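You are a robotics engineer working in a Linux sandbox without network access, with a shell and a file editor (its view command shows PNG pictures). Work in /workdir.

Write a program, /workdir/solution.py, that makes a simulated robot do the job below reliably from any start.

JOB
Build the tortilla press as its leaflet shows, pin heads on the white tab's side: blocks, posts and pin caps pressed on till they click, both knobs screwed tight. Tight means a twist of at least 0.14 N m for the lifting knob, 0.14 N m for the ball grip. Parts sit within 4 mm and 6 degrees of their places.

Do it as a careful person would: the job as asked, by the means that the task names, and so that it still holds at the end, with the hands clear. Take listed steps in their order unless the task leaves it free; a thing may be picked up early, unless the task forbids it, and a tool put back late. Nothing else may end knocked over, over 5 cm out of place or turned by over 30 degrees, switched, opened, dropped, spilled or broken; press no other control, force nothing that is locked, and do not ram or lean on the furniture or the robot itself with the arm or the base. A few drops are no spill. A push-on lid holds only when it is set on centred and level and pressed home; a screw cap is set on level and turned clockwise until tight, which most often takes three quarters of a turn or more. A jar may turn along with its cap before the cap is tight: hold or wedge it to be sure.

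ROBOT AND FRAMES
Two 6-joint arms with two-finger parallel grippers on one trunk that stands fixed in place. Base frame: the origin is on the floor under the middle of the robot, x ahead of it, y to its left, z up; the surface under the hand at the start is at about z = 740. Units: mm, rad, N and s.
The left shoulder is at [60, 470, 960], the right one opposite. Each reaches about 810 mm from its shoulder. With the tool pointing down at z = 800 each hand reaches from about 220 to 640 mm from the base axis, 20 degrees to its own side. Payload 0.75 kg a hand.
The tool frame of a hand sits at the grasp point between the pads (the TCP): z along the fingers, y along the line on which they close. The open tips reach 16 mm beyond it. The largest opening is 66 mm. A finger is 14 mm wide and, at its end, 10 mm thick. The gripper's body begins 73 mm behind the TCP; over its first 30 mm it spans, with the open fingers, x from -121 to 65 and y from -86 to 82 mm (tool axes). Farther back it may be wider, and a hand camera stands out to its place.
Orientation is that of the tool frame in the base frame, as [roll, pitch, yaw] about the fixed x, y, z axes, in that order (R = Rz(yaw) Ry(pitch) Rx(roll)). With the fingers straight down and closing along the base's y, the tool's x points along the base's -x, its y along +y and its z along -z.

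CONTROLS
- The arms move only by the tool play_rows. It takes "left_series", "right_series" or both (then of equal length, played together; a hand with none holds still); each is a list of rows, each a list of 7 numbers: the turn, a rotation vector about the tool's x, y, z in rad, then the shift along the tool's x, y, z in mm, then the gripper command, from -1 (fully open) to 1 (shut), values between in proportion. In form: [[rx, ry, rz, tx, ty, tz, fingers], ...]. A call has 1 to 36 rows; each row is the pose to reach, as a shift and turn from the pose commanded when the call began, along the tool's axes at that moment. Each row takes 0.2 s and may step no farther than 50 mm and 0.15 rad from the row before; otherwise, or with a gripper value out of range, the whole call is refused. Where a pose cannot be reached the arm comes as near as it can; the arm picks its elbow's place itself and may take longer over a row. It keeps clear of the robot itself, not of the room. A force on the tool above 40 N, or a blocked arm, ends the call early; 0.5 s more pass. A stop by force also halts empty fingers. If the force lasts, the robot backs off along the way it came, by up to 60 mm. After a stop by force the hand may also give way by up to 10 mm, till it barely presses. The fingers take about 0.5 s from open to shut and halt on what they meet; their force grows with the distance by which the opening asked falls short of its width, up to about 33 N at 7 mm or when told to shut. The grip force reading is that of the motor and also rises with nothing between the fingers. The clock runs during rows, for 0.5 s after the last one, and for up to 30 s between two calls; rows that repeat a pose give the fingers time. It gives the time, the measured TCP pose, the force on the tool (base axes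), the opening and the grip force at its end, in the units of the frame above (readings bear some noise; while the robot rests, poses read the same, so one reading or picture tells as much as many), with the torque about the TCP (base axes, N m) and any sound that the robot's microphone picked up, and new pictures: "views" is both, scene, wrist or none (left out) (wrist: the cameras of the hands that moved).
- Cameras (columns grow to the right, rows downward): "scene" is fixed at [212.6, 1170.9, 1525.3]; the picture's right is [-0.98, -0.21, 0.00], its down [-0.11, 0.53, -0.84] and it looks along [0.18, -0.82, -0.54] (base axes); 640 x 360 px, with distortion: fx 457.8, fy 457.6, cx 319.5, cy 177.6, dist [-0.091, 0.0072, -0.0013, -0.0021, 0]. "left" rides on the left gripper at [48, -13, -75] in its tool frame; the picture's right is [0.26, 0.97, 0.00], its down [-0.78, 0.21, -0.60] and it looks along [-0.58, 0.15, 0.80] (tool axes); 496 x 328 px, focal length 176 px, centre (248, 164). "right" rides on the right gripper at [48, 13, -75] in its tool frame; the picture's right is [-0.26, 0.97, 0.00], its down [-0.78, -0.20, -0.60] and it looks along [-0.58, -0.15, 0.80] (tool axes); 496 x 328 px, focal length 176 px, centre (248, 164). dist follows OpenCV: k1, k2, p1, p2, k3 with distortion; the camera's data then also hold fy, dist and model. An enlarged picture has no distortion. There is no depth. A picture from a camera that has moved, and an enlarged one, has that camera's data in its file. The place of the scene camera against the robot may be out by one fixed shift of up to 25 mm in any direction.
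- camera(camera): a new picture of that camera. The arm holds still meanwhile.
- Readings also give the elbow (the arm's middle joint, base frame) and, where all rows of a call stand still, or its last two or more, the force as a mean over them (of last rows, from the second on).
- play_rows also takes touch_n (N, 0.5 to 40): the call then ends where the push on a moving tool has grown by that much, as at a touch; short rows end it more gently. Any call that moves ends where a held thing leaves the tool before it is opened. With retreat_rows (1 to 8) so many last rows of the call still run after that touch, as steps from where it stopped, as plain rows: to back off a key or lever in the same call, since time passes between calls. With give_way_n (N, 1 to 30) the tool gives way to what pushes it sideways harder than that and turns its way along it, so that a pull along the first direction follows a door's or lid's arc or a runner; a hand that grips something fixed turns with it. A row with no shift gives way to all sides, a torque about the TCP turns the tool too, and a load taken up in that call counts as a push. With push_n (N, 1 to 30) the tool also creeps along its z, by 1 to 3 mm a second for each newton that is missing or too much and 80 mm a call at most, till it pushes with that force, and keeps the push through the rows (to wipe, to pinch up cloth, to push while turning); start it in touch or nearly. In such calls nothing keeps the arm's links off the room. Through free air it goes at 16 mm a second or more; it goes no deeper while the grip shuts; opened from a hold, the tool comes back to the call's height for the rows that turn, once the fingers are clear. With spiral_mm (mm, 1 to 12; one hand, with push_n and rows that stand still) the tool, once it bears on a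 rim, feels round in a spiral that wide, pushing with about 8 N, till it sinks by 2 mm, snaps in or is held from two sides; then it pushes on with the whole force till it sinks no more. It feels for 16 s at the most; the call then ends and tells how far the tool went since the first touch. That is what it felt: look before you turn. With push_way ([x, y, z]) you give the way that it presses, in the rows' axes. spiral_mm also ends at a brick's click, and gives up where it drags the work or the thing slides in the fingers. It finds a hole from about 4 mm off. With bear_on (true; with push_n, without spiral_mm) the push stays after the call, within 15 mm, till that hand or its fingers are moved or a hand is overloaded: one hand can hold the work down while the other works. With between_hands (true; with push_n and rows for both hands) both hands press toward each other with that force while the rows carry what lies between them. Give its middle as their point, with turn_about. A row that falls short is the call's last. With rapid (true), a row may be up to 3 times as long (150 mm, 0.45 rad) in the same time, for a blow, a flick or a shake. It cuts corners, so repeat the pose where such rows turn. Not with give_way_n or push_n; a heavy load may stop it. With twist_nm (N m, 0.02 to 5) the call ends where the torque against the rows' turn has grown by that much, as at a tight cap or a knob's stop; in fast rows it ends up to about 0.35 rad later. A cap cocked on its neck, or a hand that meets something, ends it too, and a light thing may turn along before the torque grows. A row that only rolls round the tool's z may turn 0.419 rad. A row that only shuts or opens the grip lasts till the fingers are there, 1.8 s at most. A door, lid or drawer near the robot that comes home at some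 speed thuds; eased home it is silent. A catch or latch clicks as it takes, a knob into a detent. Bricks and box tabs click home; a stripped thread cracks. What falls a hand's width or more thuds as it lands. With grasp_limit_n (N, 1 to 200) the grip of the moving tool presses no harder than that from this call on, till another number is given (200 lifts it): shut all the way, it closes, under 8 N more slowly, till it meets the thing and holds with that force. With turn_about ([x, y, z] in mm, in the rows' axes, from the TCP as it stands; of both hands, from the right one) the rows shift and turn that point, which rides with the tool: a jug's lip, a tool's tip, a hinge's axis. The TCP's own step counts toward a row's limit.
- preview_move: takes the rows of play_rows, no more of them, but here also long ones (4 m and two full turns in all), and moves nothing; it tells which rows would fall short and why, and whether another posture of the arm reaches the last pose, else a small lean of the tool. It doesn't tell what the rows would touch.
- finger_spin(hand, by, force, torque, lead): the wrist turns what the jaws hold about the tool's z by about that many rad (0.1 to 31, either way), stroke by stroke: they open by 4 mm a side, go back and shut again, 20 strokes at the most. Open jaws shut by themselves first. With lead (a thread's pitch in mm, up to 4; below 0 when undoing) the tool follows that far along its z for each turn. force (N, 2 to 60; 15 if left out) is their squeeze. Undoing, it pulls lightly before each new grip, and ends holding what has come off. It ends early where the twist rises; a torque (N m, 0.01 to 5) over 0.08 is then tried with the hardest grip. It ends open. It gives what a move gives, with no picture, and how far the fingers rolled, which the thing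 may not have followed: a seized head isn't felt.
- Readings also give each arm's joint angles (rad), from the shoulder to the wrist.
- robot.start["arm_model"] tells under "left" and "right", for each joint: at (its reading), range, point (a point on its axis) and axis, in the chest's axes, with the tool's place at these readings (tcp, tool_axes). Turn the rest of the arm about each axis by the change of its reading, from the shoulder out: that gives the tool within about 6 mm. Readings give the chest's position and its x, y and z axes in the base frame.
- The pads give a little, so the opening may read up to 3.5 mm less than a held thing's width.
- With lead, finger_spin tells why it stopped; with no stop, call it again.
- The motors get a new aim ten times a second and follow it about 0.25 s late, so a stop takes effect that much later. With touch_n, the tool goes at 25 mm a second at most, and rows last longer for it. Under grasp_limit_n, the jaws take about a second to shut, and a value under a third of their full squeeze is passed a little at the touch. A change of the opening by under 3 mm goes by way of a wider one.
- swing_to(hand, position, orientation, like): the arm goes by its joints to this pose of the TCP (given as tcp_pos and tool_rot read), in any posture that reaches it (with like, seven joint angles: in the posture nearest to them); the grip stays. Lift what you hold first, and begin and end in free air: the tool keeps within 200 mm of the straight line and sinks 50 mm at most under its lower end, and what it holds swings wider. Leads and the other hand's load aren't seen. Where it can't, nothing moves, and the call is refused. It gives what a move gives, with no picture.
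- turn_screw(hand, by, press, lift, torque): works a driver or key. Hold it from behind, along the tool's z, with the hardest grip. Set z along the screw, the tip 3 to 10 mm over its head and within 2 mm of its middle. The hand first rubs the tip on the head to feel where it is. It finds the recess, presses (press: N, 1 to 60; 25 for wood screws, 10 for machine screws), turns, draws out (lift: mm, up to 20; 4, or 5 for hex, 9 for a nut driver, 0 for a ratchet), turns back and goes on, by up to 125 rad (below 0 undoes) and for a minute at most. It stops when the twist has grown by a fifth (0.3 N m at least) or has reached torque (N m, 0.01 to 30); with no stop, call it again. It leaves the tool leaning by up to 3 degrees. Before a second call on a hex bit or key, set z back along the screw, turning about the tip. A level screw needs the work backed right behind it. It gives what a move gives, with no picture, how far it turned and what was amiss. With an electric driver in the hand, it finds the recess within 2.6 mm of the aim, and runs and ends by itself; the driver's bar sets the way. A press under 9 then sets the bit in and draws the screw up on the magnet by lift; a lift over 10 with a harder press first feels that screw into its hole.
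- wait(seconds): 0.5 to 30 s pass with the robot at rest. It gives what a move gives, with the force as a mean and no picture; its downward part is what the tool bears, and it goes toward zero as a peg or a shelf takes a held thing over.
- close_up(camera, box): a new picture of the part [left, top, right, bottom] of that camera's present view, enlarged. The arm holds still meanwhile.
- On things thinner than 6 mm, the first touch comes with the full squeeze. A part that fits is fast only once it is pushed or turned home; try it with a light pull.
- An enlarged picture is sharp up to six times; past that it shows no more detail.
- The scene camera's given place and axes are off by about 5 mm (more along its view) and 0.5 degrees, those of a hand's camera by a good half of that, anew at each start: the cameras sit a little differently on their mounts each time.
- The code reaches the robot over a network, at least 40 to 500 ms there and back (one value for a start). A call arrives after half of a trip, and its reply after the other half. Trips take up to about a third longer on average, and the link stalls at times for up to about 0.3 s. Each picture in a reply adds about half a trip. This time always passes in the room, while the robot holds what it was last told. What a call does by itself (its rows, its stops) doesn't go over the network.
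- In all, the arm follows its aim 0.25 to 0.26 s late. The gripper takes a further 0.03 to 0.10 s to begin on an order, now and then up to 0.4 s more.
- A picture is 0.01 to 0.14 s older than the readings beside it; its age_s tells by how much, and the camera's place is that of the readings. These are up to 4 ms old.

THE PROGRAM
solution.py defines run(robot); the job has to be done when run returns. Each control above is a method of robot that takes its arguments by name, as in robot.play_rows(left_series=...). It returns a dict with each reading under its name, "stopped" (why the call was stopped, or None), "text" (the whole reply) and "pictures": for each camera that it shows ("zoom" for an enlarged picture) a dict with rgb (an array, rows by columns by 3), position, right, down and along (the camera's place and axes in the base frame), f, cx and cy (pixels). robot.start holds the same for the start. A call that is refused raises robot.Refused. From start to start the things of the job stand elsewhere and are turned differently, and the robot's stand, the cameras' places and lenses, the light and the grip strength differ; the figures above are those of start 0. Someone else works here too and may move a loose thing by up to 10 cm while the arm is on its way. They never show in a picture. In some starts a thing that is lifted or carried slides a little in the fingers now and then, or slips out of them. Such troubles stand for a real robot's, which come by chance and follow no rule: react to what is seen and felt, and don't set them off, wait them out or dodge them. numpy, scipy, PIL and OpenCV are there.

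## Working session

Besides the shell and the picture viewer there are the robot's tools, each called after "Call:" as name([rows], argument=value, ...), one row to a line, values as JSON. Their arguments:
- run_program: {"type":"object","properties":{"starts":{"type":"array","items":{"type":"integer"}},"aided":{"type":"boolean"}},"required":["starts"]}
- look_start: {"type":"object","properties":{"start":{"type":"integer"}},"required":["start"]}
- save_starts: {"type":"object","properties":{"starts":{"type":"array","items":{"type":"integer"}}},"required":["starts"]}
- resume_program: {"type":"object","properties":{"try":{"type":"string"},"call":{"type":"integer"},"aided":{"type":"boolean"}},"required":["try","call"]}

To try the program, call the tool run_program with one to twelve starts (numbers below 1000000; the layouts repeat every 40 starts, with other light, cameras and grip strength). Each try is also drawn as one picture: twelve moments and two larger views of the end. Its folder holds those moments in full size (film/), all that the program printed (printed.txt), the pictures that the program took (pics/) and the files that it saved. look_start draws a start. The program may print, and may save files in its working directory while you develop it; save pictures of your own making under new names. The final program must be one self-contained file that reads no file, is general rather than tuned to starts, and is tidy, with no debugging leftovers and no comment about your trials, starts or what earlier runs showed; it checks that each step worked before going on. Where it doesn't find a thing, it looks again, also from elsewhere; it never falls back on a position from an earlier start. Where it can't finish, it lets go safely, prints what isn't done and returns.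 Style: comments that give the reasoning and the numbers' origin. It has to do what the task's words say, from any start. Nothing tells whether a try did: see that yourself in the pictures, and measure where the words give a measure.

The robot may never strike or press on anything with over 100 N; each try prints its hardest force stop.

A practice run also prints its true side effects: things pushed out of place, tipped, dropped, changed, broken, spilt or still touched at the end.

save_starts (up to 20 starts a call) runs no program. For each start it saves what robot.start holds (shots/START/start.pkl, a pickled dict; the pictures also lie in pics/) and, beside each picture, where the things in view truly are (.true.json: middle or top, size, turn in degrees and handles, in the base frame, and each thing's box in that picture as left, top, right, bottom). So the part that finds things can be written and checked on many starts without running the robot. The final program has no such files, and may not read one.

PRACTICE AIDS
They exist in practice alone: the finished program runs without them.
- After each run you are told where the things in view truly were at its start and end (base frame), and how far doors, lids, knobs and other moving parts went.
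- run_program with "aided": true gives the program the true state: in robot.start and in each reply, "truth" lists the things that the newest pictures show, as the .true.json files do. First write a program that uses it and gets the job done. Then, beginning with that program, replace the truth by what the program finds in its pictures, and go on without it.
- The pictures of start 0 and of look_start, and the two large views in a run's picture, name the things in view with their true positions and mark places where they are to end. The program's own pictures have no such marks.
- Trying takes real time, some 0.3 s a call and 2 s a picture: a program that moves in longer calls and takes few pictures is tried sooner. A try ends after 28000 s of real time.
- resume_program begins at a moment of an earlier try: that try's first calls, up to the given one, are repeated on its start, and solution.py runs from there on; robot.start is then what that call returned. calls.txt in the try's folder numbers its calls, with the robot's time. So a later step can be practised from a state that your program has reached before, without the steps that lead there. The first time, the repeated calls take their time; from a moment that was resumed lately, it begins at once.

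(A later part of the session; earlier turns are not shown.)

```bash
cd /workdir; wc -l src/*.py; cp -r src /tmp/src_041; grep -n "def \|^class " src/g_plan.py src/i_find.py src/k_job.py src/h_skills.py
```

```text
   213 src/a_geom.py
   176 src/b_parts.py
   284 src/c_vision.py
   109 src/d_belief.py
   377 src/e_arm.py
   216 src/f_world.py
   509 src/g_plan.py
   477 src/h_skills.py
   271 src/i_find.py
   542 src/k_job.py
  3174 total
src/g_plan.py:8:class Grip:
src/g_plan.py:12:    def __init__(self, point, closing, up, lean, width, room=12.0, cost=0.0):
src/g_plan.py:19:    def slanted(self, degrees):
src/g_plan.py:31:def grips_of(kind):
src/g_plan.py:53:def spare_grips(kind):
src/g_plan.py:80:def prods_at(point, up, out, face):
src/g_plan.py:93:def prods_of(kind):
src/g_plan.py:95:    def grid(x, y, z):
src/g_plan.py:118:def awkward(arm, tools):
src/g_plan.py:124:def lies_well(kind, pose):
src/g_plan.py:128:def turned_on(kind, lay):
src/g_plan.py:134:class Hold:
src/g_plan.py:137:    def __init__(self, cost=np.inf, arm=None, grip=None, pose=None):
src/g_plan.py:141:def cheapest(holds):
src/g_plan.py:145:def best_route(first, costs, last, relay):
src/g_plan.py:162:class Planner:
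src/g_plan.py:163:    def __init__(self, world):
src/g_plan.py:166:    def hold(self, arm, part, grip, poses, opening, more=(), before=40 * Z, above=25 * Z):
src/g_plan.py:188:    def prod(self, part, pose, arms, more=()):
src/g_plan.py:199:    def takes(self, part):
src/g_plan.py:202:        def holds(grips):
src/g_plan.py:213:    def puts(self, part, goal, before):
src/g_plan.py:219:    def plan(self, part, puts, relay):
src/g_plan.py:250:    def stop(self, part, poses, arm, grip):
src/g_plan.py:258:    def aside(self, arm, shun):
src/g_plan.py:280:    def roll(self, lever, pose):
src/g_plan.py:289:    def stroke(self, part):
src/g_plan.py:307:    def spots(self, part, lays, ways, margin=20):
src/g_plan.py:325:    def costs_at(self, arm, tools, opening, tops, wide):
src/g_plan.py:337:    def end_prods(self, base):
src/g_plan.py:341:        def clear(tool, end):
src/g_plan.py:348:    def squeeze(self, ends, way):
src/g_plan.py:361:    def legs(self, ends, way):
src/g_plan.py:369:    def slide(self, base, tasks):
src/g_plan.py:376:        def worst(task, poses, errors):
src/g_plan.py:431:def slid(pose, steps):
src/g_plan.py:444:def seated(thing):
src/g_plan.py:451:class Capping:
src/g_plan.py:456:    def __init__(self, planner, pin, cap):
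src/g_plan.py:460:        def clear(tool, opening, room):
src/g_plan.py:471:    def ways(self, poses):
src/g_plan.py:474:        def costs(arm, tool, out):
src/g_plan.py:482:    def costs(self, poses):
src/g_plan.py:485:    def puts(self, pose):
src/g_plan.py:490:class Placing:
src/g_plan.py:494:    def __init__(self, planner, part, seat, before):
src/g_plan.py:502:    def costs(self, poses):
src/g_plan.py:507:    def puts(self, pose):
src/i_find.py:12:class Ground:
src/i_find.py:17:    def __init__(self, arm, pictures):
src/i_find.py:33:    def shadows(self, shape, pose):
src/i_find.py:43:    def evidence(self, look, things):
src/i_find.py:53:    def stands(self, cell, lay, shape, things):
src/i_find.py:63:    def proposals(self, shape, lays, period, things):
src/i_find.py:102:    def template(self, shape, pose, seed, cell, half, main):
src/i_find.py:115:class Finder:
src/i_find.py:116:    def __init__(self, world):
src/i_find.py:127:    def survey(self):
src/i_find.py:158:    def take_bearings(self, arm, targets):
src/i_find.py:171:    def get_ready(self, arm):
src/i_find.py:177:    def find_corner(self, arm):
src/i_find.py:188:    def lose(self, thing):
src/i_find.py:196:    def search(self, fallen=False):
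src/i_find.py:211:    def outfit(self, thing):
src/i_find.py:219:    def scan(self, arm, things, fallen=False, leaning=False):
src/i_find.py:235:    def confirm(self, arm, thing, shape, poses, leaning):
src/i_find.py:244:        def put(pose, shifts):
src/k_job.py:9:class Job:
src/k_job.py:10:    def __init__(self, robot):
src/k_job.py:19:    def to_do(self):
src/k_job.py:35:    def run(self):
src/k_job.py:56:    def stand_clear(self):
src/k_job.py:66:    def survey(self):
src/k_job.py:71:    def recover(self):
src/k_job.py:93:    def look_again(self, thing):
src/k_job.py:108:    def review(self):
src/k_job.py:131:    def gap_at_head(self, arm, pin):
src/k_job.py:136:        def found_near(place):
src/k_job.py:152:    def clicks_short(self):
src/k_job.py:155:    def mount(self):
src/k_job.py:162:    def press_again(self):
src/k_job.py:192:    def loose(self, kind):
src/k_job.py:197:    def fitted(self, kind):
src/k_job.py:200:    def pinned(self, part):
src/k_job.py:205:    def bring(self, kind, host, seat):
src/k_job.py:209:    def offset(self, kind, point):
src/k_job.py:214:    def upright(self, k):
src/k_job.py:238:    def disc(self):
src/k_job.py:252:    def plate(self):
src/k_job.py:263:    def lever(self):
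src/k_job.py:274:    def straighten(self, kind, across, along=np.inf):
src/k_job.py:292:    def pin(self, hinged):
src/k_job.py:306:    def threading(self, kind):
src/k_job.py:312:    def thread(self, task, offset):
src/k_job.py:324:        def leave():
src/k_job.py:328:        def step():
src/k_job.py:360:    def push_home(self, pin):
src/k_job.py:384:    def find_pin(self, arm, pin):
src/k_job.py:397:    def knob(self, kind, hinged):
src/k_job.py:433:    def crowning(self, kind, hinged):
src/k_job.py:438:    def slide_press(self, tasks):
src/k_job.py:464:    def cap(self):
src/k_job.py:500:    def pinch(self, fitting, backer, past, clicks):
src/k_job.py:521:    def finish(self):
src/k_job.py:534:def run(robot):
src/h_skills.py:9:class Fitting:
src/h_skills.py:13:    def __init__(self, arm, host, seat, lead_in, nose=(0, 0, 0), inward=-Z):
src/h_skills.py:19:    def way(self):
src/h_skills.py:23:    def nose(self):
src/h_skills.py:26:    def tool(self, short):
src/h_skills.py:29:    def miss(self):
src/h_skills.py:32:    def short(self):
src/h_skills.py:36:def lay(part, pose):
src/h_skills.py:43:def shake(part):
src/h_skills.py:48:class Hands:
src/h_skills.py:49:    def __init__(self, world):
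src/h_skills.py:52:    def go(self, arm, goal, alone=True):
src/h_skills.py:57:    def rise(self, arm, height=50):
src/h_skills.py:60:    def spot(self, arm, part):
src/h_skills.py:70:    def come_down(self, arm, guide, tool, opening, width):
src/h_skills.py:73:        def above(lift):
src/h_skills.py:90:    def straddle(self, part, take):
src/h_skills.py:96:    def grasp(self, part, take):
src/h_skills.py:112:    def pick(self, part, take):
src/h_skills.py:118:    def see_load(self, arm):
src/h_skills.py:122:        def slack(shifts, degrees):
src/h_skills.py:145:    def check_load(self, arm):
src/h_skills.py:152:    def let_go(self, arm, holder=None, room=8):
src/h_skills.py:157:    def fetch(self, part, host, puts):
src/h_skills.py:173:    def unblock(self, part, host, puts):
src/h_skills.py:184:    def set_down(self, arm, goal):
src/h_skills.py:187:        def tool(above):
src/h_skills.py:202:    def move_aside(self, part, host, puts, shun):
src/h_skills.py:214:    def roll_up(self, lever):
src/h_skills.py:230:    def withdraw(self, arm):
src/h_skills.py:245:    def see_work(self, arm, host, touched=False):
src/h_skills.py:256:    def look_at(self, fitting, touched=False):
src/h_skills.py:260:    def line_up(self, fitting, above=25):
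src/h_skills.py:267:    def rub(self, fitting, shorts, sways):
src/h_skills.py:276:    def enter(self, fitting, depth, play=(1.2, 1.2), sway=0.0):
src/h_skills.py:282:        def fits(place):
src/h_skills.py:285:        def inside():
src/h_skills.py:315:    def lay_down(self, fitting):
src/h_skills.py:327:    def leave(self, fitting):
src/h_skills.py:331:    def inspect(self, arm, part, pose):
src/h_skills.py:340:    def centre(self, part, take, slide):
src/h_skills.py:354:    def porch(self, tool, way):
src/h_skills.py:361:    def reach(self, prod, host, way, alone=True):
src/h_skills.py:366:        def past(distance):
src/h_skills.py:377:    def slide(self, base, prods, way):
src/h_skills.py:384:        def play(poses, pasts, squeezes, motion=np.zeros(6)):
src/h_skills.py:402:        def feel():
src/h_skills.py:434:    def screw(self, part):
src/h_skills.py:443:        def roll(opening, squeeze, angle, step):
src/h_skills.py:451:        def tighten():
```

```bash
cd /workdir; sed -n 322,445p src/g_plan.py; sed -n 350,434p src/h_skills.py
```

```text
            costs.append([risk + self.costs_at(arm, poses @ tool, opening, tops, wide).min(1) for arm, tool, opening in ways])
        return spots, np.hstack(costs)

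    def costs_at(self, arm, tools, opening, tops, wide):
        costs = np.full(tools.shape[:2], np.inf)
        near = tools[..., 2, 2] < -0.6
        costs[near] = awkward(arm, tools[near])
        near = costs < 3
        points = np.vstack([UNDERSIDE, [(0, side * (opening / 2 + 8), 16) for side in (1, -1)]])
        points = np.swapaxes(tools[near][:, :3, :3] @ points.T + tools[near][:, :3, 3:], 1, 2)
        body = (points[:, :-2, 2] - wide(points[:, :-2], edges=False)).min(1)
        tips = (points[:, -2:, 2] - tops(points[:, -2:], edges=False)).min(1)
        costs[near] += np.where((body > 5) & (tips > 1), np.clip(1 - body / 30, 0, 1), np.inf)
        return np.where(near, costs, np.inf)

    def end_prods(self, base):
        """For each arm, the prods on its end of the base that keep 7 mm from all else."""
        others = self.world.obstacles(skip=[base]) + [(Shape(base.shape.pieces[1:]), base.pose)]

        def clear(tool, end):
            return apply(tool, HAND_CORNERS)[:, 2].min() > 8 and all(
                gap_between(hand(0), base.pose @ moved(tool, before), others, 7) >= 7 for before in (0 * X, (12 * end, 0, 30)))

        ends = [arm.sign * np.sign(base.pose[1, 0]) for arm in self.world.arms]
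        return [[prod for prod in PRODS["base"] if end * prod.pose[0, 3] > 0 and clear(prod.pose, end)] for end in ends]

    def squeeze(self, ends, way):
        """The best pair of such prods for taking the press through some poses. They should face each
        other: on a slant, the fingers slip along the faces and into the posts."""
        rest, options = [(thing.shape, thing.pose) for thing in self.world.things if thing.root.kind == "rest"], []
        for arm, prods in zip(self.world.arms, ends):
            holds = [Hold(awkward(arm, way @ prod.pose).max(), arm, prod, way[0]) for prod in prods]
            holds = (hold for hold in sorted(holds, key=lambda hold: hold.cost) if np.isfinite(hold.cost)
                     and all(gap_between(hand(0), tool, rest, 8) >= 8 for tool in way[::-2] @ hold.grip.pose))
            options.append(list(itertools.islice(holds, 12)))
        pairs = [(a.cost + b.cost + ((a.grip.pose - b.grip.pose)[1, 3] / 42) ** 2, (a, b)) for a, b in itertools.product(*options)]
        return next(((cost, (a, b)) for cost, (a, b) in sorted(pairs, key=lambda pair: pair[0])
                     if gap_between(hand(0), a.grip.pose, [(hand(0), b.grip.pose)], 20) >= 20), (np.inf, None))

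    def legs(self, ends, way):
        """If no pair of prods lasts all the way, the hands take hold anew in the middle."""
        for parts in ([way], np.split(way, 2)):
            costs, prods = zip(*(self.squeeze(ends, part) for part in parts))
            if np.isfinite(sum(costs)):
                break
        return sum(costs) + 6 * (len(parts) - 1), list(zip(prods, parts))

    def slide(self, base, tasks):
        """Where the press has to stand for the first of some tasks, and if it may be for the others
        too: the legs that take it there, each as a pair of prods and its poses on the way, and the parts
        that it would hem in. None if it stands well."""
        # A later task costs no more than another slide would.
        world, start, limits = self.world, base.pose, (np.inf, 11.0, 11.0)

        def worst(task, poses, errors):
            """The press ends within about 9 mm and 3 degrees of where it is meant to."""
            corners = errors * np.array([(9, 9, 3), (-9, 9, -3), (9, -9, -3), (-9, -9, 3)])
            return np.max([task.costs(poses @ off) for off in slid(np.eye(4), corners)], 0)

        staying = [worst(task, start, 0.3) for task in tasks]
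        if max(staying) < 3 and self.plan(tasks[0].part, tasks[0].puts(start), RELAY)[0] < 10:
            return None
        steps = np.array(list(itertools.product(range(-120, 61, 10), range(-280, 121, 20), range(-60, 61, 10))))
        steps = np.vstack([(0, 0, 0), steps[np.isfinite(tasks[0].costs(slid(start, steps)))]])
        poses, ends = slid(start, steps), self.end_prods(base)
        working = sum(np.minimum(np.r_[stay, worst(task, poses[1:], 1)], limit) for task, stay, limit in zip(tasks, staying, limits))
        holding = sum(np.min([awkward(arm, poses @ prod.pose) for prod in prods] + [np.full(len(poses), np.inf)], 0)
                      for arm, prods in zip(world.arms, ends))
        sliding = 3 + np.hypot(*steps.T[:2]) / 250 + np.abs(steps[:, 2]) / 40
        sliding[0] = holding[0] = 0
        # It goes straight, or sideways last, or sideways first. It should stay 12 mm from the rest and
        # 20 mm from the table's edges; loose parts can be moved out of the way.
        shares, ways = np.linspace(0, 1, 13)[:, None], {}
        turns = [np.vstack([shares * first, first + shares * (1 - first)]) for first in np.array([(0.5,) * 3, (1, 0, 1), (0, 1, 0)])]
        rest = world.distances(world.all("rest"))
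        loose = [world.distances([thing]) for thing in world.things if not thing.holder and thing.kind in GRIPS]
        for k in 1 + np.flatnonzero(np.isfinite(working + holding)[1:]):
            options = slid(start, steps[k] * np.array(turns))
            rim = np.swapaxes(options[..., :2, :] @ PRESS_RIM.T, -1, -2)
            edges = np.minimum(rim - world.corner, world.corner + (395, 775) - rim)[..., :-3, :].min((1, 2, 3))
            costs = (np.clip(12 - rest(rim).min((1, 2)), 0, None) / 5) ** 2 + (np.clip(20 - edges, 0, None) / 5) ** 2
            costs += 2 * RELAY * sum(part(rim).min((1, 2)) < 15 for part in loose) + np.array([0, 0.2, 0.2])
            ways[k], sliding[k] = options[np.argmin(costs)], sliding[k] + costs.min()
        # What it takes to fetch the parts is worked out for few places, and taken to hold round each.
        best, guesses = (np.inf, None), working + sliding + holding / 2
        for tried in range(40):
            k = np.argmin(guesses)
            if guesses[k] >= min(best[0] - tried / 3, 50):
                break
            cost, legs = self.legs(ends, ways[k]) if k else (0, None)
            cost, hemmed_in = cost / 2 + sliding[k], []
            for task, limit in zip(tasks, limits) if np.isfinite(cost) else ():
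                with base.supposed_at(poses[k]):
                    puts = task.puts(poses[k])
                    left = self.plan(task.part, puts, RELAY)[0]
                # Fetched before the slide and put aside, the part costs about three stops more.
                cleared = self.plan(task.part, puts, RELAY)[0] + 3 * RELAY if k and left > 4 * RELAY else np.inf
                cost += min(left, cleared, limit)
                if cleared < left:
                    hemmed_in.append(task.part)
            if cost < best[0]:
                best = (cost, legs and (legs, hemmed_in))
            guesses += np.clip(cost - guesses[k], 0, 8) * np.exp(-(((steps - steps[k]) / (50, 50, 30)) ** 2).sum(1))
            guesses[k] = np.inf
        if np.isinf(best[0]):
            raise Trouble("there is no room to slide the press to where the hands can work on it")
        return best[1]


def slid(pose, steps):
    """A level pose after each of some steps: x, y and a turn in degrees."""
    poses, yaw = np.tile(pose, steps.shape[:-1] + (1, 1)), yaw_of(pose) + steps[..., 2] * DEG
    poses[..., 0, 0], poses[..., 0, 1], poses[..., 1, 0], poses[..., 1, 1] = np.cos(yaw), -np.sin(yaw), np.sin(yaw), np.cos(yaw)
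    poses[..., :2, 3] += steps[..., :2]
    return poses


# Points round the base's board, and last on the tab, which may hang over the table's edge.
PRESS_RIM = np.array([(x, y, 0, 1) for x in np.linspace(-115, 115, 13) for y in np.linspace(-75, 75, 9)
                      if abs(x) == 115 or abs(y) == 75] + [(x, -97, 0, 1) for x in (-11, 0, 11)])


def seated(thing):
    """A part's pose on the press once plate and lever lie straight."""
            arm.creep(moved(arm.pose, slide * base.pose[:3, 0]), np.sign(slide) * base.pose[:3, 0])
        arm.set_fingers(arm.gap + 10, grasp_limit_n=200)
        self.inspect(arm, part, seat @ shift(along + slide))

    def porch(self, tool, way):
        """A place above and before a pose of the shut fingers, with 14 mm to spare on the way straight up
        from it. Till it has had a look, a hand can be 10 mm off, and the lever's tail overhangs the base."""
        obstacles = self.world.obstacles()
        return max((moved(tool, 30 * Z - back * way) for back in (0, 7, 14)),
                   key=lambda place: min(gap_between(hand(0), moved(place, lift * Z), obstacles, 14) for lift in range(0, 70, 15)))

    def reach(self, prod, host, way, alone=True):
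        """Brings the shut fingers to 11 mm before the place where a prod bears on a part of the
        host. Gives the poses of the tool for so many mm past that touch."""
        arm, tool = prod.arm, inv(host.pose) @ prod.pose @ prod.grip.pose

        def past(distance):
            return host.pose @ moved(tool, distance * way)

        arm.opening = 0.0
        self.go(arm, self.porch(past(-12), host.pose[:3, :3] @ way), alone)
        self.see_work(arm, host)
        arm.close_in(past(-12), host.pose[:3, :3] @ way, 3.0)
        self.see_work(arm, host)
        arm.close_in(past(-11), host.pose[:3, :3] @ way, 1.5)
        return past

    def slide(self, base, prods, way):
        """Takes the press through some poses on the table, squeezed by its ends between both hands."""
        arms, tools = [prod.arm for prod in prods], [prod.grip.pose for prod in prods]
        inwards, sinks = [-np.sign(tool[0, 3]) * X for tool in tools], np.zeros(2)
        for prod, inward in zip(prods, inwards):
            self.reach(prod, base, inward, alone=prod is prods[0])

        def play(poses, pasts, squeezes, motion=np.zeros(6)):
            """Each hand leans towards the other, so that the squeeze doesn't turn the press. The arms
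            give way by up to 3.5 mm for each N, so each also leans by its half of the table's drag."""
            moves, drag = {}, DRAG * motion / (np.linalg.norm(motion * [1, 1, 1, 0, 0, 110]) + 1e-9)
            force = drag[:3] @ poses[-1][:3, :3]
            torque = drag[5] * 110 ** 2 - np.cross(sum(tools)[:3, 3] / 2, force)[2]
            for arm, tool, other, inward, sink in zip(arms, tools, tools[::-1], inwards, sinks):
                span = (other - tool)[:3, 3] * [1, 1, 0]
                half = force / 2 + np.cross(span, Z) * torque / (span @ span)
                path = [arm.solve(pose @ moved(tool, past * inward - sink * Z)) for pose, past in zip(poses, pasts)]
                forces = [pose[:3, :3] @ (squeeze * unit(span) + half) for pose, squeeze in zip(poses, squeezes)]
                aims = arm.commands(path, forces)
                moves[arm] = [between(arm.command, aims[0], share) for share in (1 / 3, 2 / 3)] + aims
            self.world.link.play(moves)
            # A hand that climbs by 14 mm slips over the board's edge, so it is aimed that much lower.
            climbed = np.array([(arm.pose - base.pose @ tool)[2, 3] for arm, tool in zip(arms, tools)])
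            sinks[:] = np.clip(sinks + 0.5 * (climbed - 1), 0, 7)

        def feel():
            """The press is where the hands are. Tells by how much they are too near each other, or too far."""
            own, there = (np.array([pose[:2, 3] for pose in pair]) for pair in (tools, [arm.pose for arm in arms]))
            R = rot((np.arctan2(*(own[1] - own[0])) - np.arctan2(*(there[1] - there[0]))) * Z)
            base.place.value = frame(R, np.r_[there.mean(0) - R[:2, :2] @ own.mean(0), base.pose[2, 3]])
            return abs(np.linalg.norm(there[1] - there[0]) - np.linalg.norm(own[1] - own[0]))

        try:
            play(10 * [base.pose], (-8, -6, -4, -3, -2, -1, 0, 0, 0, 0), 5 * (0,) + (2, 4, 7, SQUEEZE, SQUEEZE))
            # The faces are where the hands have met them.
            tools = [moved(tool, inward * ((inv(base.pose) @ arm.pose - tool)[:3, 3] @ inward))
                     for arm, tool, inward in zip(arms, tools, inwards)]
            start, lead, most = base.pose, np.zeros(3), np.array([15, 15, 8])
            for goal in way[12::13]:
                # Legs of 40 mm at the most, at the hands too. The aim leads by what the press has trailed.
                motion = difference(start, goal)
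                legs = int((np.linalg.norm(motion[:3]) + 130 * abs(motion[5])) / 40) + 1
                for poses in np.split(np.array([between(start, goal, share) for share in np.linspace(0, 1, 8 * legs + 1)[1:]]), legs):
                    play([slid(pose, lead) for pose in poses], 8 * [0], 8 * [SQUEEZE], motion)
                    if feel() > 12:
                        raise Trouble("the press has slipped from between the hands")
                    lead = np.clip(lead + 0.6 * difference(base.pose, poses[-1])[[0, 1, 5]] / (1, 1, DEG), -most, most)
                start = goal
        finally:
            feel()
            base.loosen([4, 4, 0], [0, 0, 2])
            tools, sinks[:] = [inv(base.pose) @ arm.pose for arm in arms], 0
            play(7 * [base.pose], (0, 0, 0, -3, -7, -11, -12), (6, 3, 0, 0, 0, 0, 0))
            for arm, inward in zip(arms, inwards):
                arm.glide(self.porch(arm.pose, base.pose[:3, :3] @ inward))
                self.rise(arm, 60)

    def screw(self, part):
```

```bash
cd /workdir; sed -n 112,271p src/i_find.py; cat src/k_job.py
```

```text
        return weights


class Finder:
    def __init__(self, world):
        self.world = world
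        self.missing = [Thing(world.belief, kind, np.eye(4), np.eye(6)) for kind in KIT]
        self.riders = [Thing(world.belief, kind, shift(*place) @ ACROSS, spread_of([0.7, 0.7, 1.5], [1.5, 1, 0.1]))
                       for kind, place in ON_REST]
        for part in self.riders:
            part.holder = self.missing[KIT.index("rest")]
        self.base, self.hints = self.missing[0], {}
        # The arms that have seen their own fingers, and whether both have seen the base.
        self.ready, self.agreed = [], False

    def survey(self):
        """The base is large and its edges are straight, so it tells each camera how it is tilted.
        That comes first; then the table's edges can be measured, and the small parts placed."""
        world, (left, right) = self.world, self.world.arms
        for y in (130, 280, -20):
            if self.base in self.missing and world.overlook((390, y, TABLE), 330, [left]):
                self.get_ready(left)
                self.find_corner(left)
                self.scan(left, [self.base])
        if self.base in self.missing:
            raise Trouble("the base can't be found")
        if right not in self.ready:
            self.find_corner(left)
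            self.scan(left, self.missing)
        if not self.agreed:
            near_end = np.r_[world.corner + (110, 170), TABLE]
            self.take_bearings(right, [near_end + share * (self.base.middle - near_end) for share in (0.5, 1, 0)])
            self.agreed = True
        # A picture may end before the table does, or dark parts may hide its edge. Both put the corner
        # too far in, so the camera follows it outwards till it stays put.
        for _ in range(4):
            corner = world.corner.copy()
            if world.overlook((*corner + (90, 170), TABLE), 330, [right]):
                world.see(right, self.base)
                self.scan(right, self.missing)
                self.find_corner(right)
                world.corner[0] = min(world.corner[0], corner[0])
            if (corner - world.corner).max() < 25:
                break
        self.search()

    def take_bearings(self, arm, targets):
        """A camera's first look at the base may be 40 mm off, where the grain and the wrong row of dowels
        give it a support of up to 0.7. So the search starts from all round, and only a full fit counts."""
        world, base = self.world, self.base
        for target in targets:
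            if world.overlook(target, 330, [arm]):
                self.get_ready(arm)
                guesses = [(moved(base.pose, step), world.expect(arm, base)[2]) for step in (0 * X, *ring(25, 6)[1:])]
                _, fit = world.best_of(arm, base, base.shape, world.frame_up(arm, base), guesses)
                if fit.support > 0.76 and fit.details > 0.5 and world.see(arm, base, start=arm.eye @ fit.pose):
                    return
        raise Trouble(f"the {arm.side} camera doesn't find the base", lost=base)

    def get_ready(self, arm):
        if arm not in self.ready:
            arm.tint = table_tint(arm.shoot().rgb)
            self.world.find_fingers(arm)
            self.ready.append(arm)

    def find_corner(self, arm):
        """The table's corner is where the quarter plane begins that holds most of the table's colour
        and least of others. The parts hide much of the table, so other colours count for less."""
        picture, cells = arm.shoot(), np.stack(np.mgrid[560:120:-3, 400:-420:-3], -1)
        seen = apply(inv(arm.eye), np.dstack([cells, np.full(cells.shape[:2], TABLE)]))
        pixels = picture.project(seen)
        votes = (picture.sample(picture.looks("table"), pixels) - 0.25) * picture.inside(pixels) * (seen[..., 2] > 0)
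        votes *= picture.sample(picture.looks("black"), pixels) < 0.5
        best = np.argmax(votes.cumsum(0).cumsum(1))
        self.world.corner[:] = cells.reshape(-1, 2)[best]

    def lose(self, thing):
        """A thing is not where it was; it takes along what rides on it."""
        thing.ride_on(None)
        self.riders += [part for part in self.world.things if part.root is thing and part is not thing]
        self.world.things = [other for other in self.world.things if other.root is not thing]
        self.missing.append(thing)
        self.hints[thing], thing.strayed = thing.middle, True

    def search(self, fallen=False):
        """Looks for all that is missing: where it was last or nearly seen, then all over the table,
        then from other sides, and at last for parts that lie askew."""
        world = self.world
        for count, (heading, step) in enumerate([(0, 0), (50, 45), (-50, -45)]):
            places = [(self.hints[thing][:2], 260, heading + more)
                      for thing in self.missing if thing in self.hints for more in (0, 90)]
            places += [(world.corner + station + (step / 2, step), 330, heading) for station in STATIONS]
            for place, distance, turned in places:
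                arm = self.missing and world.overlook((*place, TABLE), distance, world.arms, turned)
                if arm:
                    self.scan(arm, self.missing, fallen or count > 0, count > 1)
        if self.missing:
            raise Trouble("can't find the " + ", ".join(thing.kind for thing in self.missing))

    def outfit(self, thing):
        """A thing's shape with all that rides on it."""
        shape = thing.shape
        for part in self.riders:
            if part.root is thing:
                shape = shape.joined(part.shape, inv(thing.pose) @ part.pose)
        return shape

    def scan(self, arm, things, fallen=False, leaning=False):
        """Looks for some things from where the hand is."""
        pictures = [arm.enlarge(np.array([left * arm.lens.width, 0]), 0.5) for left in (0, 0.25, 0.5)] if things else []
        ground, failed = None, set()
        for thing in list(things):
            if thing.kind in failed:
                continue
            # Each find tells more of where the camera is, so the map is drawn anew.
            ground, shape = ground or Ground(arm, pictures), self.outfit(thing)
            period = 0.01 if thing.kind in ROUND else np.pi if thing.kind in UPRIGHTS else 2 * np.pi
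            places = ground.proposals(shape, LAYS[thing.kind][:None if fallen else 1], period, self.world.things)
            if any(self.confirm(arm, thing, shape, poses[:6 if fallen else 3], leaning) for poses in places[:3]):
                ground = None
            else:
                failed.add(thing.kind)

    def confirm(self, arm, thing, shape, poses, leaning):
        """Takes a close look at one place, where a thing may lie in any of these poses. Colours
        hardly tell one end from the other, so its dowels, stud or tab have to. A plain box needs
        more support, since the floor's boards and the leaflet's lines give it some."""
        # Plate and lever may lie askew on the base, so the base is told by its own edges.
        riders = [part for part in self.riders if part.root is thing]
        shape, hiding = (thing.shape, riders) if thing is self.base else (shape, [])
        world, guesses, middle = self.world, [], shift(*shape.middle)

        def put(pose, shifts):
            thing.place.reset(pose, 0 * np.eye(6))
            thing.loosen([shifts, shifts, 6 if leaning else 0.5], [10, 10, 6] if leaning else [0.3, 0.3, 5])

        for pose in poses:
            put(pose, 4)
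            guesses.append((pose, world.expect(arm, thing)[2]))
        tipped = [k for k, pose in enumerate(poses) if not lies_well(thing.kind, pose)]
        k, fit = world.best_of(arm, thing, shape, arm.shoot(apply(poses[0], shape.corners), 14), guesses, hiding, tipped)
        plain, pose = thing.kind in UPRIGHTS, arm.eye @ fit.pose
        # The leaflet has pictures of the parts. It stands behind them, about 500 mm from the table's edge.
        inward = apply(pose, shape.middle)[:2] - world.corner
        if fit.support < least_support(thing) or inward.min() < 3 or inward[0] > 510:
            return False
        self.hints[thing] = apply(pose, shape.pieces[0].middle)
        if fit.support < 0.68 if plain else fit.details < 0.35 and thing.kind not in ROUND:
            return False
        # It lies flat on what it lies on; what the picture says otherwise is an error of the arm.
        step = difference(poses[k] @ middle, pose @ middle)
        level = frame(rot(step[5] * Z) @ poses[k][:3, :3], apply(poses[k], shape.middle) + step[:3] * [1, 1, 0])
        put(level @ inv(middle), 15)
        world.things += [thing] + riders
        if not world.see(arm, thing, start=pose):
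            del world.things[-1 - len(riders):]
            return False
        self.missing.remove(thing)
        self.riders = [part for part in self.riders if part not in riders]
        return True
# ----------------------------------------------------------------------------------------------
# The job, in the leaflet's order
# ----------------------------------------------------------------------------------------------
FIRM = 22.0      # in N. Blocks and posts click at 4 to 12 N; a hand presses with nearly 4 N for each mm.
LAST_MOUTH = 26  # a pin's tip comes to the last hole so many mm short of home
LET_GO = 18.0    # from there on a held pin binds, so it is let go this far short


class Job:
    def __init__(self, robot):
        self.world = World(robot)
        self.hands, self.finder, self.link = Hands(self.world), Finder(self.world), self.world.link
        self.planner, self.base = self.hands.planner, self.finder.base
        # The parts that have clicked home, by their seat; pins that are home and knobs that are tight.
        self.uprights, self.caps, self.fast = {}, {}, set()
        self.surveyed = self.pressed = self.straight = self.upset = False
        self.lost, self.slides = [], 0

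    def to_do(self):
        """The steps that are not done yet: what each is called, its method and its arguments."""
        steps = [(self.surveyed, "find the parts", self.survey)]
        steps += [(k in self.uprights, f"press {kind} {k % 2 + 1} on", self.upright, k) for k, (kind, _) in enumerate(UPRIGHT_SEATS)]
        steps += [(self.fitted("disc"), "lay the disc in", self.disc),
                  (self.fitted("plate"), "lay the plate on", self.plate),
                  (self.fitted("long pin") in self.fast, "push the long pin in", self.pin, "plate"),
                  (self.fitted("knob") in self.fast, "screw the lifting knob tight", self.knob, "knob", "plate"),
                  (self.fitted("lever"), "lay the lever between the posts", self.lever),
                  (self.fitted("short pin") in self.fast, "push the short pin in", self.pin, "lever")]
        steps += [(len(self.caps) > k, f"press cap {k + 1} on", self.cap) for k in range(2)]
        steps += [(self.fitted("ball") in self.fast, "screw the ball grip tight", self.knob, "ball", "lever"),
                  (self.pressed and not self.clicks_short(), "make sure of the blocks and posts", self.press_again),
                  (self.straight, "set plate and lever straight", self.finish)]
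        return [step for done, *step in steps if not done]

    def run(self):
        failures = collections.Counter()
        while self.to_do():
            name, step, *arguments = self.to_do()[0]
            if failures[name] >= 8:
                break
            try:
                if self.upset:
                    self.recover()
                elif self.clicks_short():
                    self.press_again()
                else:
                    step(*arguments)
            except Exception as trouble:
                print(f"{name}: {trouble}")
                failures[name] += 1
                self.upset, lost = True, getattr(trouble, "lost", None)
                self.lost += [lost] * (lost not in (None, *self.lost))
                for arm in self.world.arms:
                    arm.setbacks += [arm.pose] * int(arm.pose[2, 3] < TABLE + 150)

    def stand_clear(self):
        for arm in sorted(self.world.arms, key=lambda arm: arm.pose[2, 3]):
            try:
                self.hands.withdraw(arm)
                if arm.load:
                    self.hands.set_down(arm, self.planner.aside(arm, []))
                self.world.park(arm)
            except Exception as trouble:
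                print(f"clearing the {arm.side} hand: {trouble}")

    def survey(self):
        self.finder.survey()
        self.surveyed = True

    # Getting over troubles
    def recover(self):
        """Frees both hands and finds out where everything is now."""
        world, hands = self.world, self.hands
        for arm in world.arms:
            hands.withdraw(arm)
        for arm in world.arms:
            if arm.load:
                hands.see_load(arm)
                # What isn't where it was may be anywhere within 100 mm.
                hands.set_down(arm, self.planner.aside(arm, [(thing.middle, thing.shape.reach + 100) for thing in self.lost]))
        while self.lost:
            thing = self.lost[0]
            if thing in world.things and not self.pinned(thing) and not self.look_again(thing):
                self.fast.discard(thing)
                self.caps = {kind: cap for kind, cap in self.caps.items() if cap is not thing}
                self.finder.lose(thing)
            self.lost.pop(0)
        if self.surveyed:
            self.finder.search(fallen=True)
            self.review()
        self.upset = False

    def look_again(self, thing):
        """Whether a thing shows near its old place from some other side. What was dropped may lie
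        any way, and is searched for anew."""
        lowest = apply(thing.pose, thing.shape.corners)[:, 2].min()
        for heading in (0, 110, -110) if thing.holder or lowest < TABLE + 5 else ():
            arm = self.world.overlook(thing.middle, 130 + thing.shape.reach, self.world.arms, heading)
            thing.loosen([3, 3, 1], [0.5, 0.5, 3])
            if arm and thing.holder:
                self.hands.see_work(arm, thing.holder, touched=True)
            if arm and self.world.see(arm, thing):
                return True
            if not thing.holder:
                break
        return False

    def review(self):
        """Looks at the press from above: at how plate and lever lie on it, and whether a pin that has
        no cap yet has crept out."""
        self.mount()
        arm = self.world.overlook(self.base.middle + 30 * Z, 240, self.world.arms)
        if arm is None:
            raise Trouble("no camera gets above the press")
        self.hands.see_work(arm, self.base, touched=True)
        for part in filter(None, map(self.fitted, HINGED)):
            # One that is pinned and doesn't show is taken to be askew.
            for pose in [part.place.value] + [HINGED[part.kind].seat @ swung(part.kind, degrees) for degrees in (0, 3)]:
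< truncated lines 279-413 >
... self.base
        arm, seat = self.bring("plate", base, PLATE_SEAT)
        # The plate's back edge is only 4 mm from the blocks, so it comes down farther from them.
        fitting = Fitting(arm, base, seat, 24, HINGED["plate"].hole)
        fitting.aside = np.array([-14.0, 0])
        hands.line_up(fitting, 45)
        fitting.aside = np.array([-1.5, 0])
        hands.enter(fitting, 8, (3, 1.5), sway=2.5)
        hands.lay_down(fitting)

    def lever(self):
        hands, base = self.hands, self.base
        if not lies_well("lever", self.loose("lever")[0].pose):
            hands.roll_up(self.loose("lever")[0])
        self.straighten("plate", 2.5)
        arm, seat = self.bring("lever", base, LEVER_SEAT)
        fitting = Fitting(arm, base, seat, 25, HINGED["lever"].hole)
        hands.line_up(fitting)
        hands.enter(fitting, 10, (3, 1))
        hands.lay_down(fitting)

    def straighten(self, kind, across, along=np.inf):
        """Brings the tail of the plate or the lever within so many mm of its place across the press,
        and its hole along the press. Fingers that are far from the hole set it straightest."""
        part, (_, hole, tail, _) = self.fitted(kind), HINGED[kind]
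        for _ in range(4):
            # Only a view of both ends tells how it lies lengthwise: one end alone might be lower instead.
            if np.isfinite(along):
                self.review()
            off = self.offset(kind, hole)[0]
            if abs(off) < along and abs(self.offset(kind, tail)[1]) < across:
                return
            take = cheapest(Hold(take.cost - take.grip.cost / 2 + 200 / abs(take.grip.pose[0, 3] - hole[0]), take.arm, take.grip)
                            for take in self.planner.takes(part))
            if take.arm is None:
                raise Trouble(f"no hand can take hold of the {kind}")
            self.hands.centre(part, take, -off * (abs(off) > along / 2))

    # Steps 5 and 8
    def pin(self, hinged):
        kind = HINGED[hinged].pin
        if not self.fitted(kind):
            tasks = self.threading("long pin") + self.crowning("knob", "plate") + self.threading("short pin")
            if self.slide_press(tasks):
                return
            # The pin's tip is chamfered by 1.3 mm and has 0.85 mm of play in each hole.
            self.straighten(hinged, 5, 1.6)
            self.thread(tasks[0], self.offset(hinged, HINGED[hinged].hole)[0])
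        if not self.clicks_short():
            self.push_home(self.fitted(kind))
            self.review()
            self.fast.add(self.fitted(kind))

    def threading(self, kind):
        """The task of leading a pin in, if that is still to do. The hand has to be as far out as the
        pin is long. That is at the end of its reach if the tab faces away."""
        seat, before = PIN_SEATS[kind] @ shift(z=-LET_GO), (LET_GO - PIN_LENGTH[kind] - 8) * Y
        return [Placing(self.planner, pin, seat, before) for pin in self.loose(kind)]

    def thread(self, task, offset):
        """Leads a pin through its three holes. offset is how far the middle one lies off along x."""
        hands, base, pin = self.hands, self.base, task.part
        home, length = PIN_SEATS[pin.kind], PIN_LENGTH[pin.kind]
        arm, seat = hands.fetch(pin, base, task.puts(base.pose))
        fitting = Fitting(arm, base, seat @ shift(z=LET_GO), length, (0, 0, length), Z)
        hands.line_up(fitting)
        hands.enter(fitting, 8, (2, 2))
        aside, wiggles = fitting.aside, list(ring(1.8, 7, 0, 14 * np.pi / 3)[:, :2])
        middle = np.clip(offset, -0.8, 0.8) * seat[0, :2]
        aim = short = fitting.short()

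        def leave():
            pin.holder = base
            pin.place.reset(home @ shift(0, 0.8, -short), spread_of([0.5, 0.3, 2], [0.4, 0.5, 0.1]))

        def step():
            """A tip that misses a hole pops the far post off, and 12 mm farther on it would push it over."""
            ahead = min(short - mouth for mouth in (length - 17, LAST_MOUTH) if short > mouth - 5)
            return np.clip(ahead - 1, 4.5, 12)

        try:
            while short > LET_GO + 3:
                if self.clicks_short():
                    raise Trouble(f"the {pin.kind} has popped a block or post loose on its way in")
                aim = max(aim - step(), LET_GO - 3)
                arm.glide(fitting.tool(aim), 20)
                self.mount()
                hands.see_work(arm, base, touched=True)
                short = fitting.short()
                fitting.aside = (aside + middle) * short / length
                if short > max(aim + 5.5, LET_GO + 3):
                    if not wiggles:
                        raise Trouble(f"the {pin.kind} sticks")
                    fitting.aside = fitting.aside + wiggles.pop()
                    arm.glide(fitting.tool(short + 4), 20)
                    aim = short = fitting.short()
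        except Trouble:
            # A pin that slips from the fingers now stays in its holes.
            if not arm.held:
                leave()
            raise
        # A finger that brushed the head on its way up would lift a loose post off its dowels.
        obstacles = self.world.obstacles(arm, [pin])
        hands.let_go(arm, base, next((room for room in (18, 12) if nearest(hand(17 + room), arm.pose, obstacles, 3) >= 3), 6))
        leave()
        hands.rise(arm)

    def push_home(self, pin):
        """With the shut fingers, and gently: 3 N sideways can pop a post off."""
        hands, base, seat = self.hands, self.base, PIN_SEATS[pin.kind]
        for tries in range(4):
            short = -(inv(seat) @ pin.place.value)[2, 3]
            prod = self.planner.prod(pin, base.pose @ seat, self.world.arms)
            prod.pose = prod.pose @ shift(z=-short)
            arm, past = prod.arm, hands.reach(prod, base, Y)
            # In steps of 7 mm at the most, so that a post that pops loose is not pushed over.
            for depth in np.linspace(0, short + 0.5 + tries, max(int(short / 7), 0) + 2)[1:]:
                arm.glide(past(depth), 20)
                if self.clicks_short():
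                    break
            arm.glide(past(min(depth, short) - 12))
            pin.place.value = seat @ shift(z=min(depth - short, 0))
            hands.rise(arm, 40)
            arm.opening = 50.0
            hands.rise(arm, 20)
            if self.find_pin(arm, pin) < 2.5:
                return
            if self.clicks_short():
                raise Trouble(f"the {pin.kind} has popped a block or post loose")
        raise Trouble(f"the {pin.kind} doesn't go home")

    def find_pin(self, arm, pin):
        """The gap at a pin's head, seen from where the hand is or else from other sides."""
        head = apply(self.base.pose @ PIN_SEATS[pin.kind], -HEAD * Z)
        others = (self.world.overlook(head, 170, self.world.arms, heading) for heading in (0, 110, -110))
        for arm in filter(None, itertools.chain([arm], others)):
            self.hands.see_work(arm, self.base, touched=True)
            gap = self.gap_at_head(arm, pin)
            if np.isfinite(gap):
                return gap
        pin.ride_on(None)
        raise Trouble(f"the {pin.kind} is not in its holes", lost=pin)

    # Steps 6 and 10
    def knob(self, kind, hinged):
        hands, host, seat, height = self.hands, self.fitted(hinged), shift(*STUDS[kind]), PITCH * THREADS[kind]
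        if not self.fitted(kind):
            if self.slide_press(self.crowning(kind, hinged) + self.threading("short pin")):
                return
            if kind == "knob":
                # Askew, the plate would leave the fingers no room beside the posts.
                self.straighten(hinged, 3.5)
            arm, turned = self.bring(kind, host, seat)
            fitting = Fitting(arm, host, turned, STUD)
            hands.line_up(fitting)
            hands.enter(fitting, 6)
            # It stays on only if it bears on the thread's start when it is let go.
            for past in (1.5, 2.5, 3.5):
                arm.glide(fitting.tool(height - past), 20)
                if fitting.short() > height - past + 1.2 and arm.force[2] > 5:
                    break
            hands.let_go(arm, host, 9)
            fitting.part.turned = 0.0
            hands.rise(arm)
            shake(host)
        part = self.fitted(kind)
        part.place.reset(seat @ shift(z=max(height - PITCH * part.turned / (2 * np.pi), 0)), spread_of([0.3, 0.3, 1.5], 0.1))
        try:
            arm = hands.screw(part)
        finally:
            shake(host)
        part.place.reset(seat @ shift(z=1), spread_of([0.3, 0.3, 2.5], 0.1))
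        hands.rise(arm)
        hands.see_work(arm, host, touched=True)
        hands.spot(arm, part)
        if part.place.value[2, 3] > seat[2, 3] + 3:
            raise Trouble(f"the {kind} is stiff but not down")
        self.fast.add(part)
        self.review()

    def crowning(self, kind, hinged):
        """The task of setting a knob on its stud, if that is still to do."""
        return [Placing(self.planner, part, HINGED[hinged].seat @ shift(*STUDS[kind]), 40 * Z) for part in self.loose(kind)]

    # Step 9
    def slide_press(self, tasks):
        """Slides the press to where the hands can do the first of these tasks, and tells whether it did.
        That shakes its parts, so the step begins anew. After two slides it is tried as the press stands."""
        plan = self.planner.slide(self.base, tasks) if self.slides < 2 else None
        self.slides = self.slides + 1 if plan else 0
        if plan is None:
            return False
        legs, hemmed_in = plan
        way = np.concatenate([way for _, way in legs])
        rims = np.vstack([apply(pose, PRESS_RIM[:, :3]) for pose in way])
        fingers_on_way = [(hand(0), pose @ prod.grip.pose) for prods, leg in legs for pose in leg for prod in prods]
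        with self.base.supposed_at(way[-1]):
            puts = {task.part: task.puts(way[-1]) for task in tasks}
        for part in [part for kind in GRIPS for part in self.loose(kind)]:
            room = min(self.world.distances([part])(rims).min(), gap_between(part.shape, part.pose, fingers_on_way, 15))
            if part in hemmed_in or room < 15 and not part.holder:
                self.hands.move_aside(part, self.base, puts.get(part, []), [(pose[:3, 3], 185) for pose in way[::4]])
        for prods, leg in legs:
            for prod in prods:
                prod.pose = self.base.pose
            self.hands.slide(self.base, prods, leg)
            self.review()
        if np.linalg.norm(difference(self.base.pose, way[-1]) * [1, 1, 0, 0, 0, 150]) < 15:
            self.slides = 2
        return True

    def cap(self):
        hands, base, cap = self.hands, self.base, self.loose("cap")[0]
        # Askew, they would leave the fingers no room beside the long pin's end.
        self.straighten("plate", 3.5)
        self.straighten("lever", 4.5)
        # The pin that lies best between the arms comes first.
        pins = sorted((self.fitted(kind) for kind in PIN_LENGTH if kind not in self.caps), key=lambda pin: abs(pin.middle[1]))
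        tasks = [Capping(self.planner, pin, part) for pin, part in zip(pins, self.loose("cap"))]
        if self.slide_press(tasks + self.crowning("ball", "lever")):
            return
        pin, kind = pins[0], pins[0].kind
        clicks = self.link.most = self.link.clicks
        arm, seat = hands.fetch(cap, base, tasks[0].puts(base.pose))
        # The pin lies 0.8 mm under the holes' middle. The cap goes 9 mm onto it, but the pin can give way
        # by 2.5 mm: the other hand stays that far from its head, or it would pop the post off.
        fitting, on = Fitting(arm, base, moved(seat, -0.8 * Z), 9 - 2.5), False
        hands.line_up(fitting)
        prod = self.planner.prod(pin, base.pose @ PIN_SEATS[kind], [self.world.other(arm)], [(hand(21), fitting.tool(0))])
        backer, past = prod.arm, hands.reach(prod, base, Y, alone=False)
        try:
            backer.glide(past(-2.5), 20)
            hands.enter(fitting, 5, (1.6, 1.6))
            on = self.pinch(fitting, backer, past, clicks)
        finally:
            # Drawn off again, a cap that may be on would take the pin and the post along.
            if arm.load and (on or self.link.most > clicks):
                self.caps[kind] = cap
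                cap.holder, arm.held, arm.load = base, None, None
                cap.place.reset(fitting.seat, spread_of(0.7, 0.5))
                arm.set_fingers(arm.gap + 6)
            backer.glide(past(-14))
            hands.rise(backer)
        if kind not in self.caps:
            raise Trouble(f"the cap doesn't click onto the {kind}")
        hands.rise(arm)

    def pinch(self, fitting, backer, past, clicks):
        """Both hands lean on the pin harder and harder, till there are more clicks than before. Tells
        whether the cap is on. Till it clicks, mostly under 4 N, it stands 4 mm farther out; the hands
        share that, so that neither cap nor head bears on the wood."""
        arm, link, snaps, ahead, out = fitting.arm, self.link, self.link.snaps, -1.5, 0.0
        for force in (2, 3, 4, 6, 9, 13, 17, 21):
            # After a pop, a snap may be the post's, so the cap gets enough to be sure.
            if link.most > clicks or link.snaps > snaps and force > 13:
                break
            # On the pin it stays within 3 mm of the holes' axis; on the tip's rim it slips off.
            if link.snaps == snaps and np.linalg.norm(fitting.miss()[:2]) > 3.2:
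                break
            link.play({arm: arm.leaning(fitting.tool(1), force * fitting.way),
                       backer: backer.leaning(past(ahead), -force * fitting.way, yielding=True)})
            out = (backer.pose - past(0))[:3, 3] @ fitting.way
            ahead = min(ahead + np.clip(0.7 * (out - 2), -1.5, 1.5), 1.5)
        # If no click was heard, the hands' distance tells: it is 9 mm more with the cap stuck on the pin's tip.
        on = link.snaps > snaps or force > 6 and fitting.short() + out < 5 and np.linalg.norm(fitting.miss()[:2]) < 4
        link.play({each: each.leaning(each.pose, 0 * X, yielding=True) for each in (arm, backer)})
        return on

    def finish(self):
        """Plate and lever can swing by some degrees on their pins. The lever lies on the plate, so
        it is set straight last."""
        for kind in HINGED:
            self.review()
            self.straighten(kind, 2.5)
        self.review()
        for kind in HINGED:
            if abs(self.offset(kind, HINGED[kind].tail)[1]) > 3.5:
                raise Trouble(f"the {kind} doesn't stay straight")
        self.straight = True


def run(robot):
    job = Job(robot)
    try:
        job.run()
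    finally:
        job.stand_clear()
    if job.link.cracked:
        print("Something cracked on the way.")
    print("Not done: " + "; ".join(name for name, *_ in job.to_do()) if job.to_do() else "The tortilla press is built.")
```

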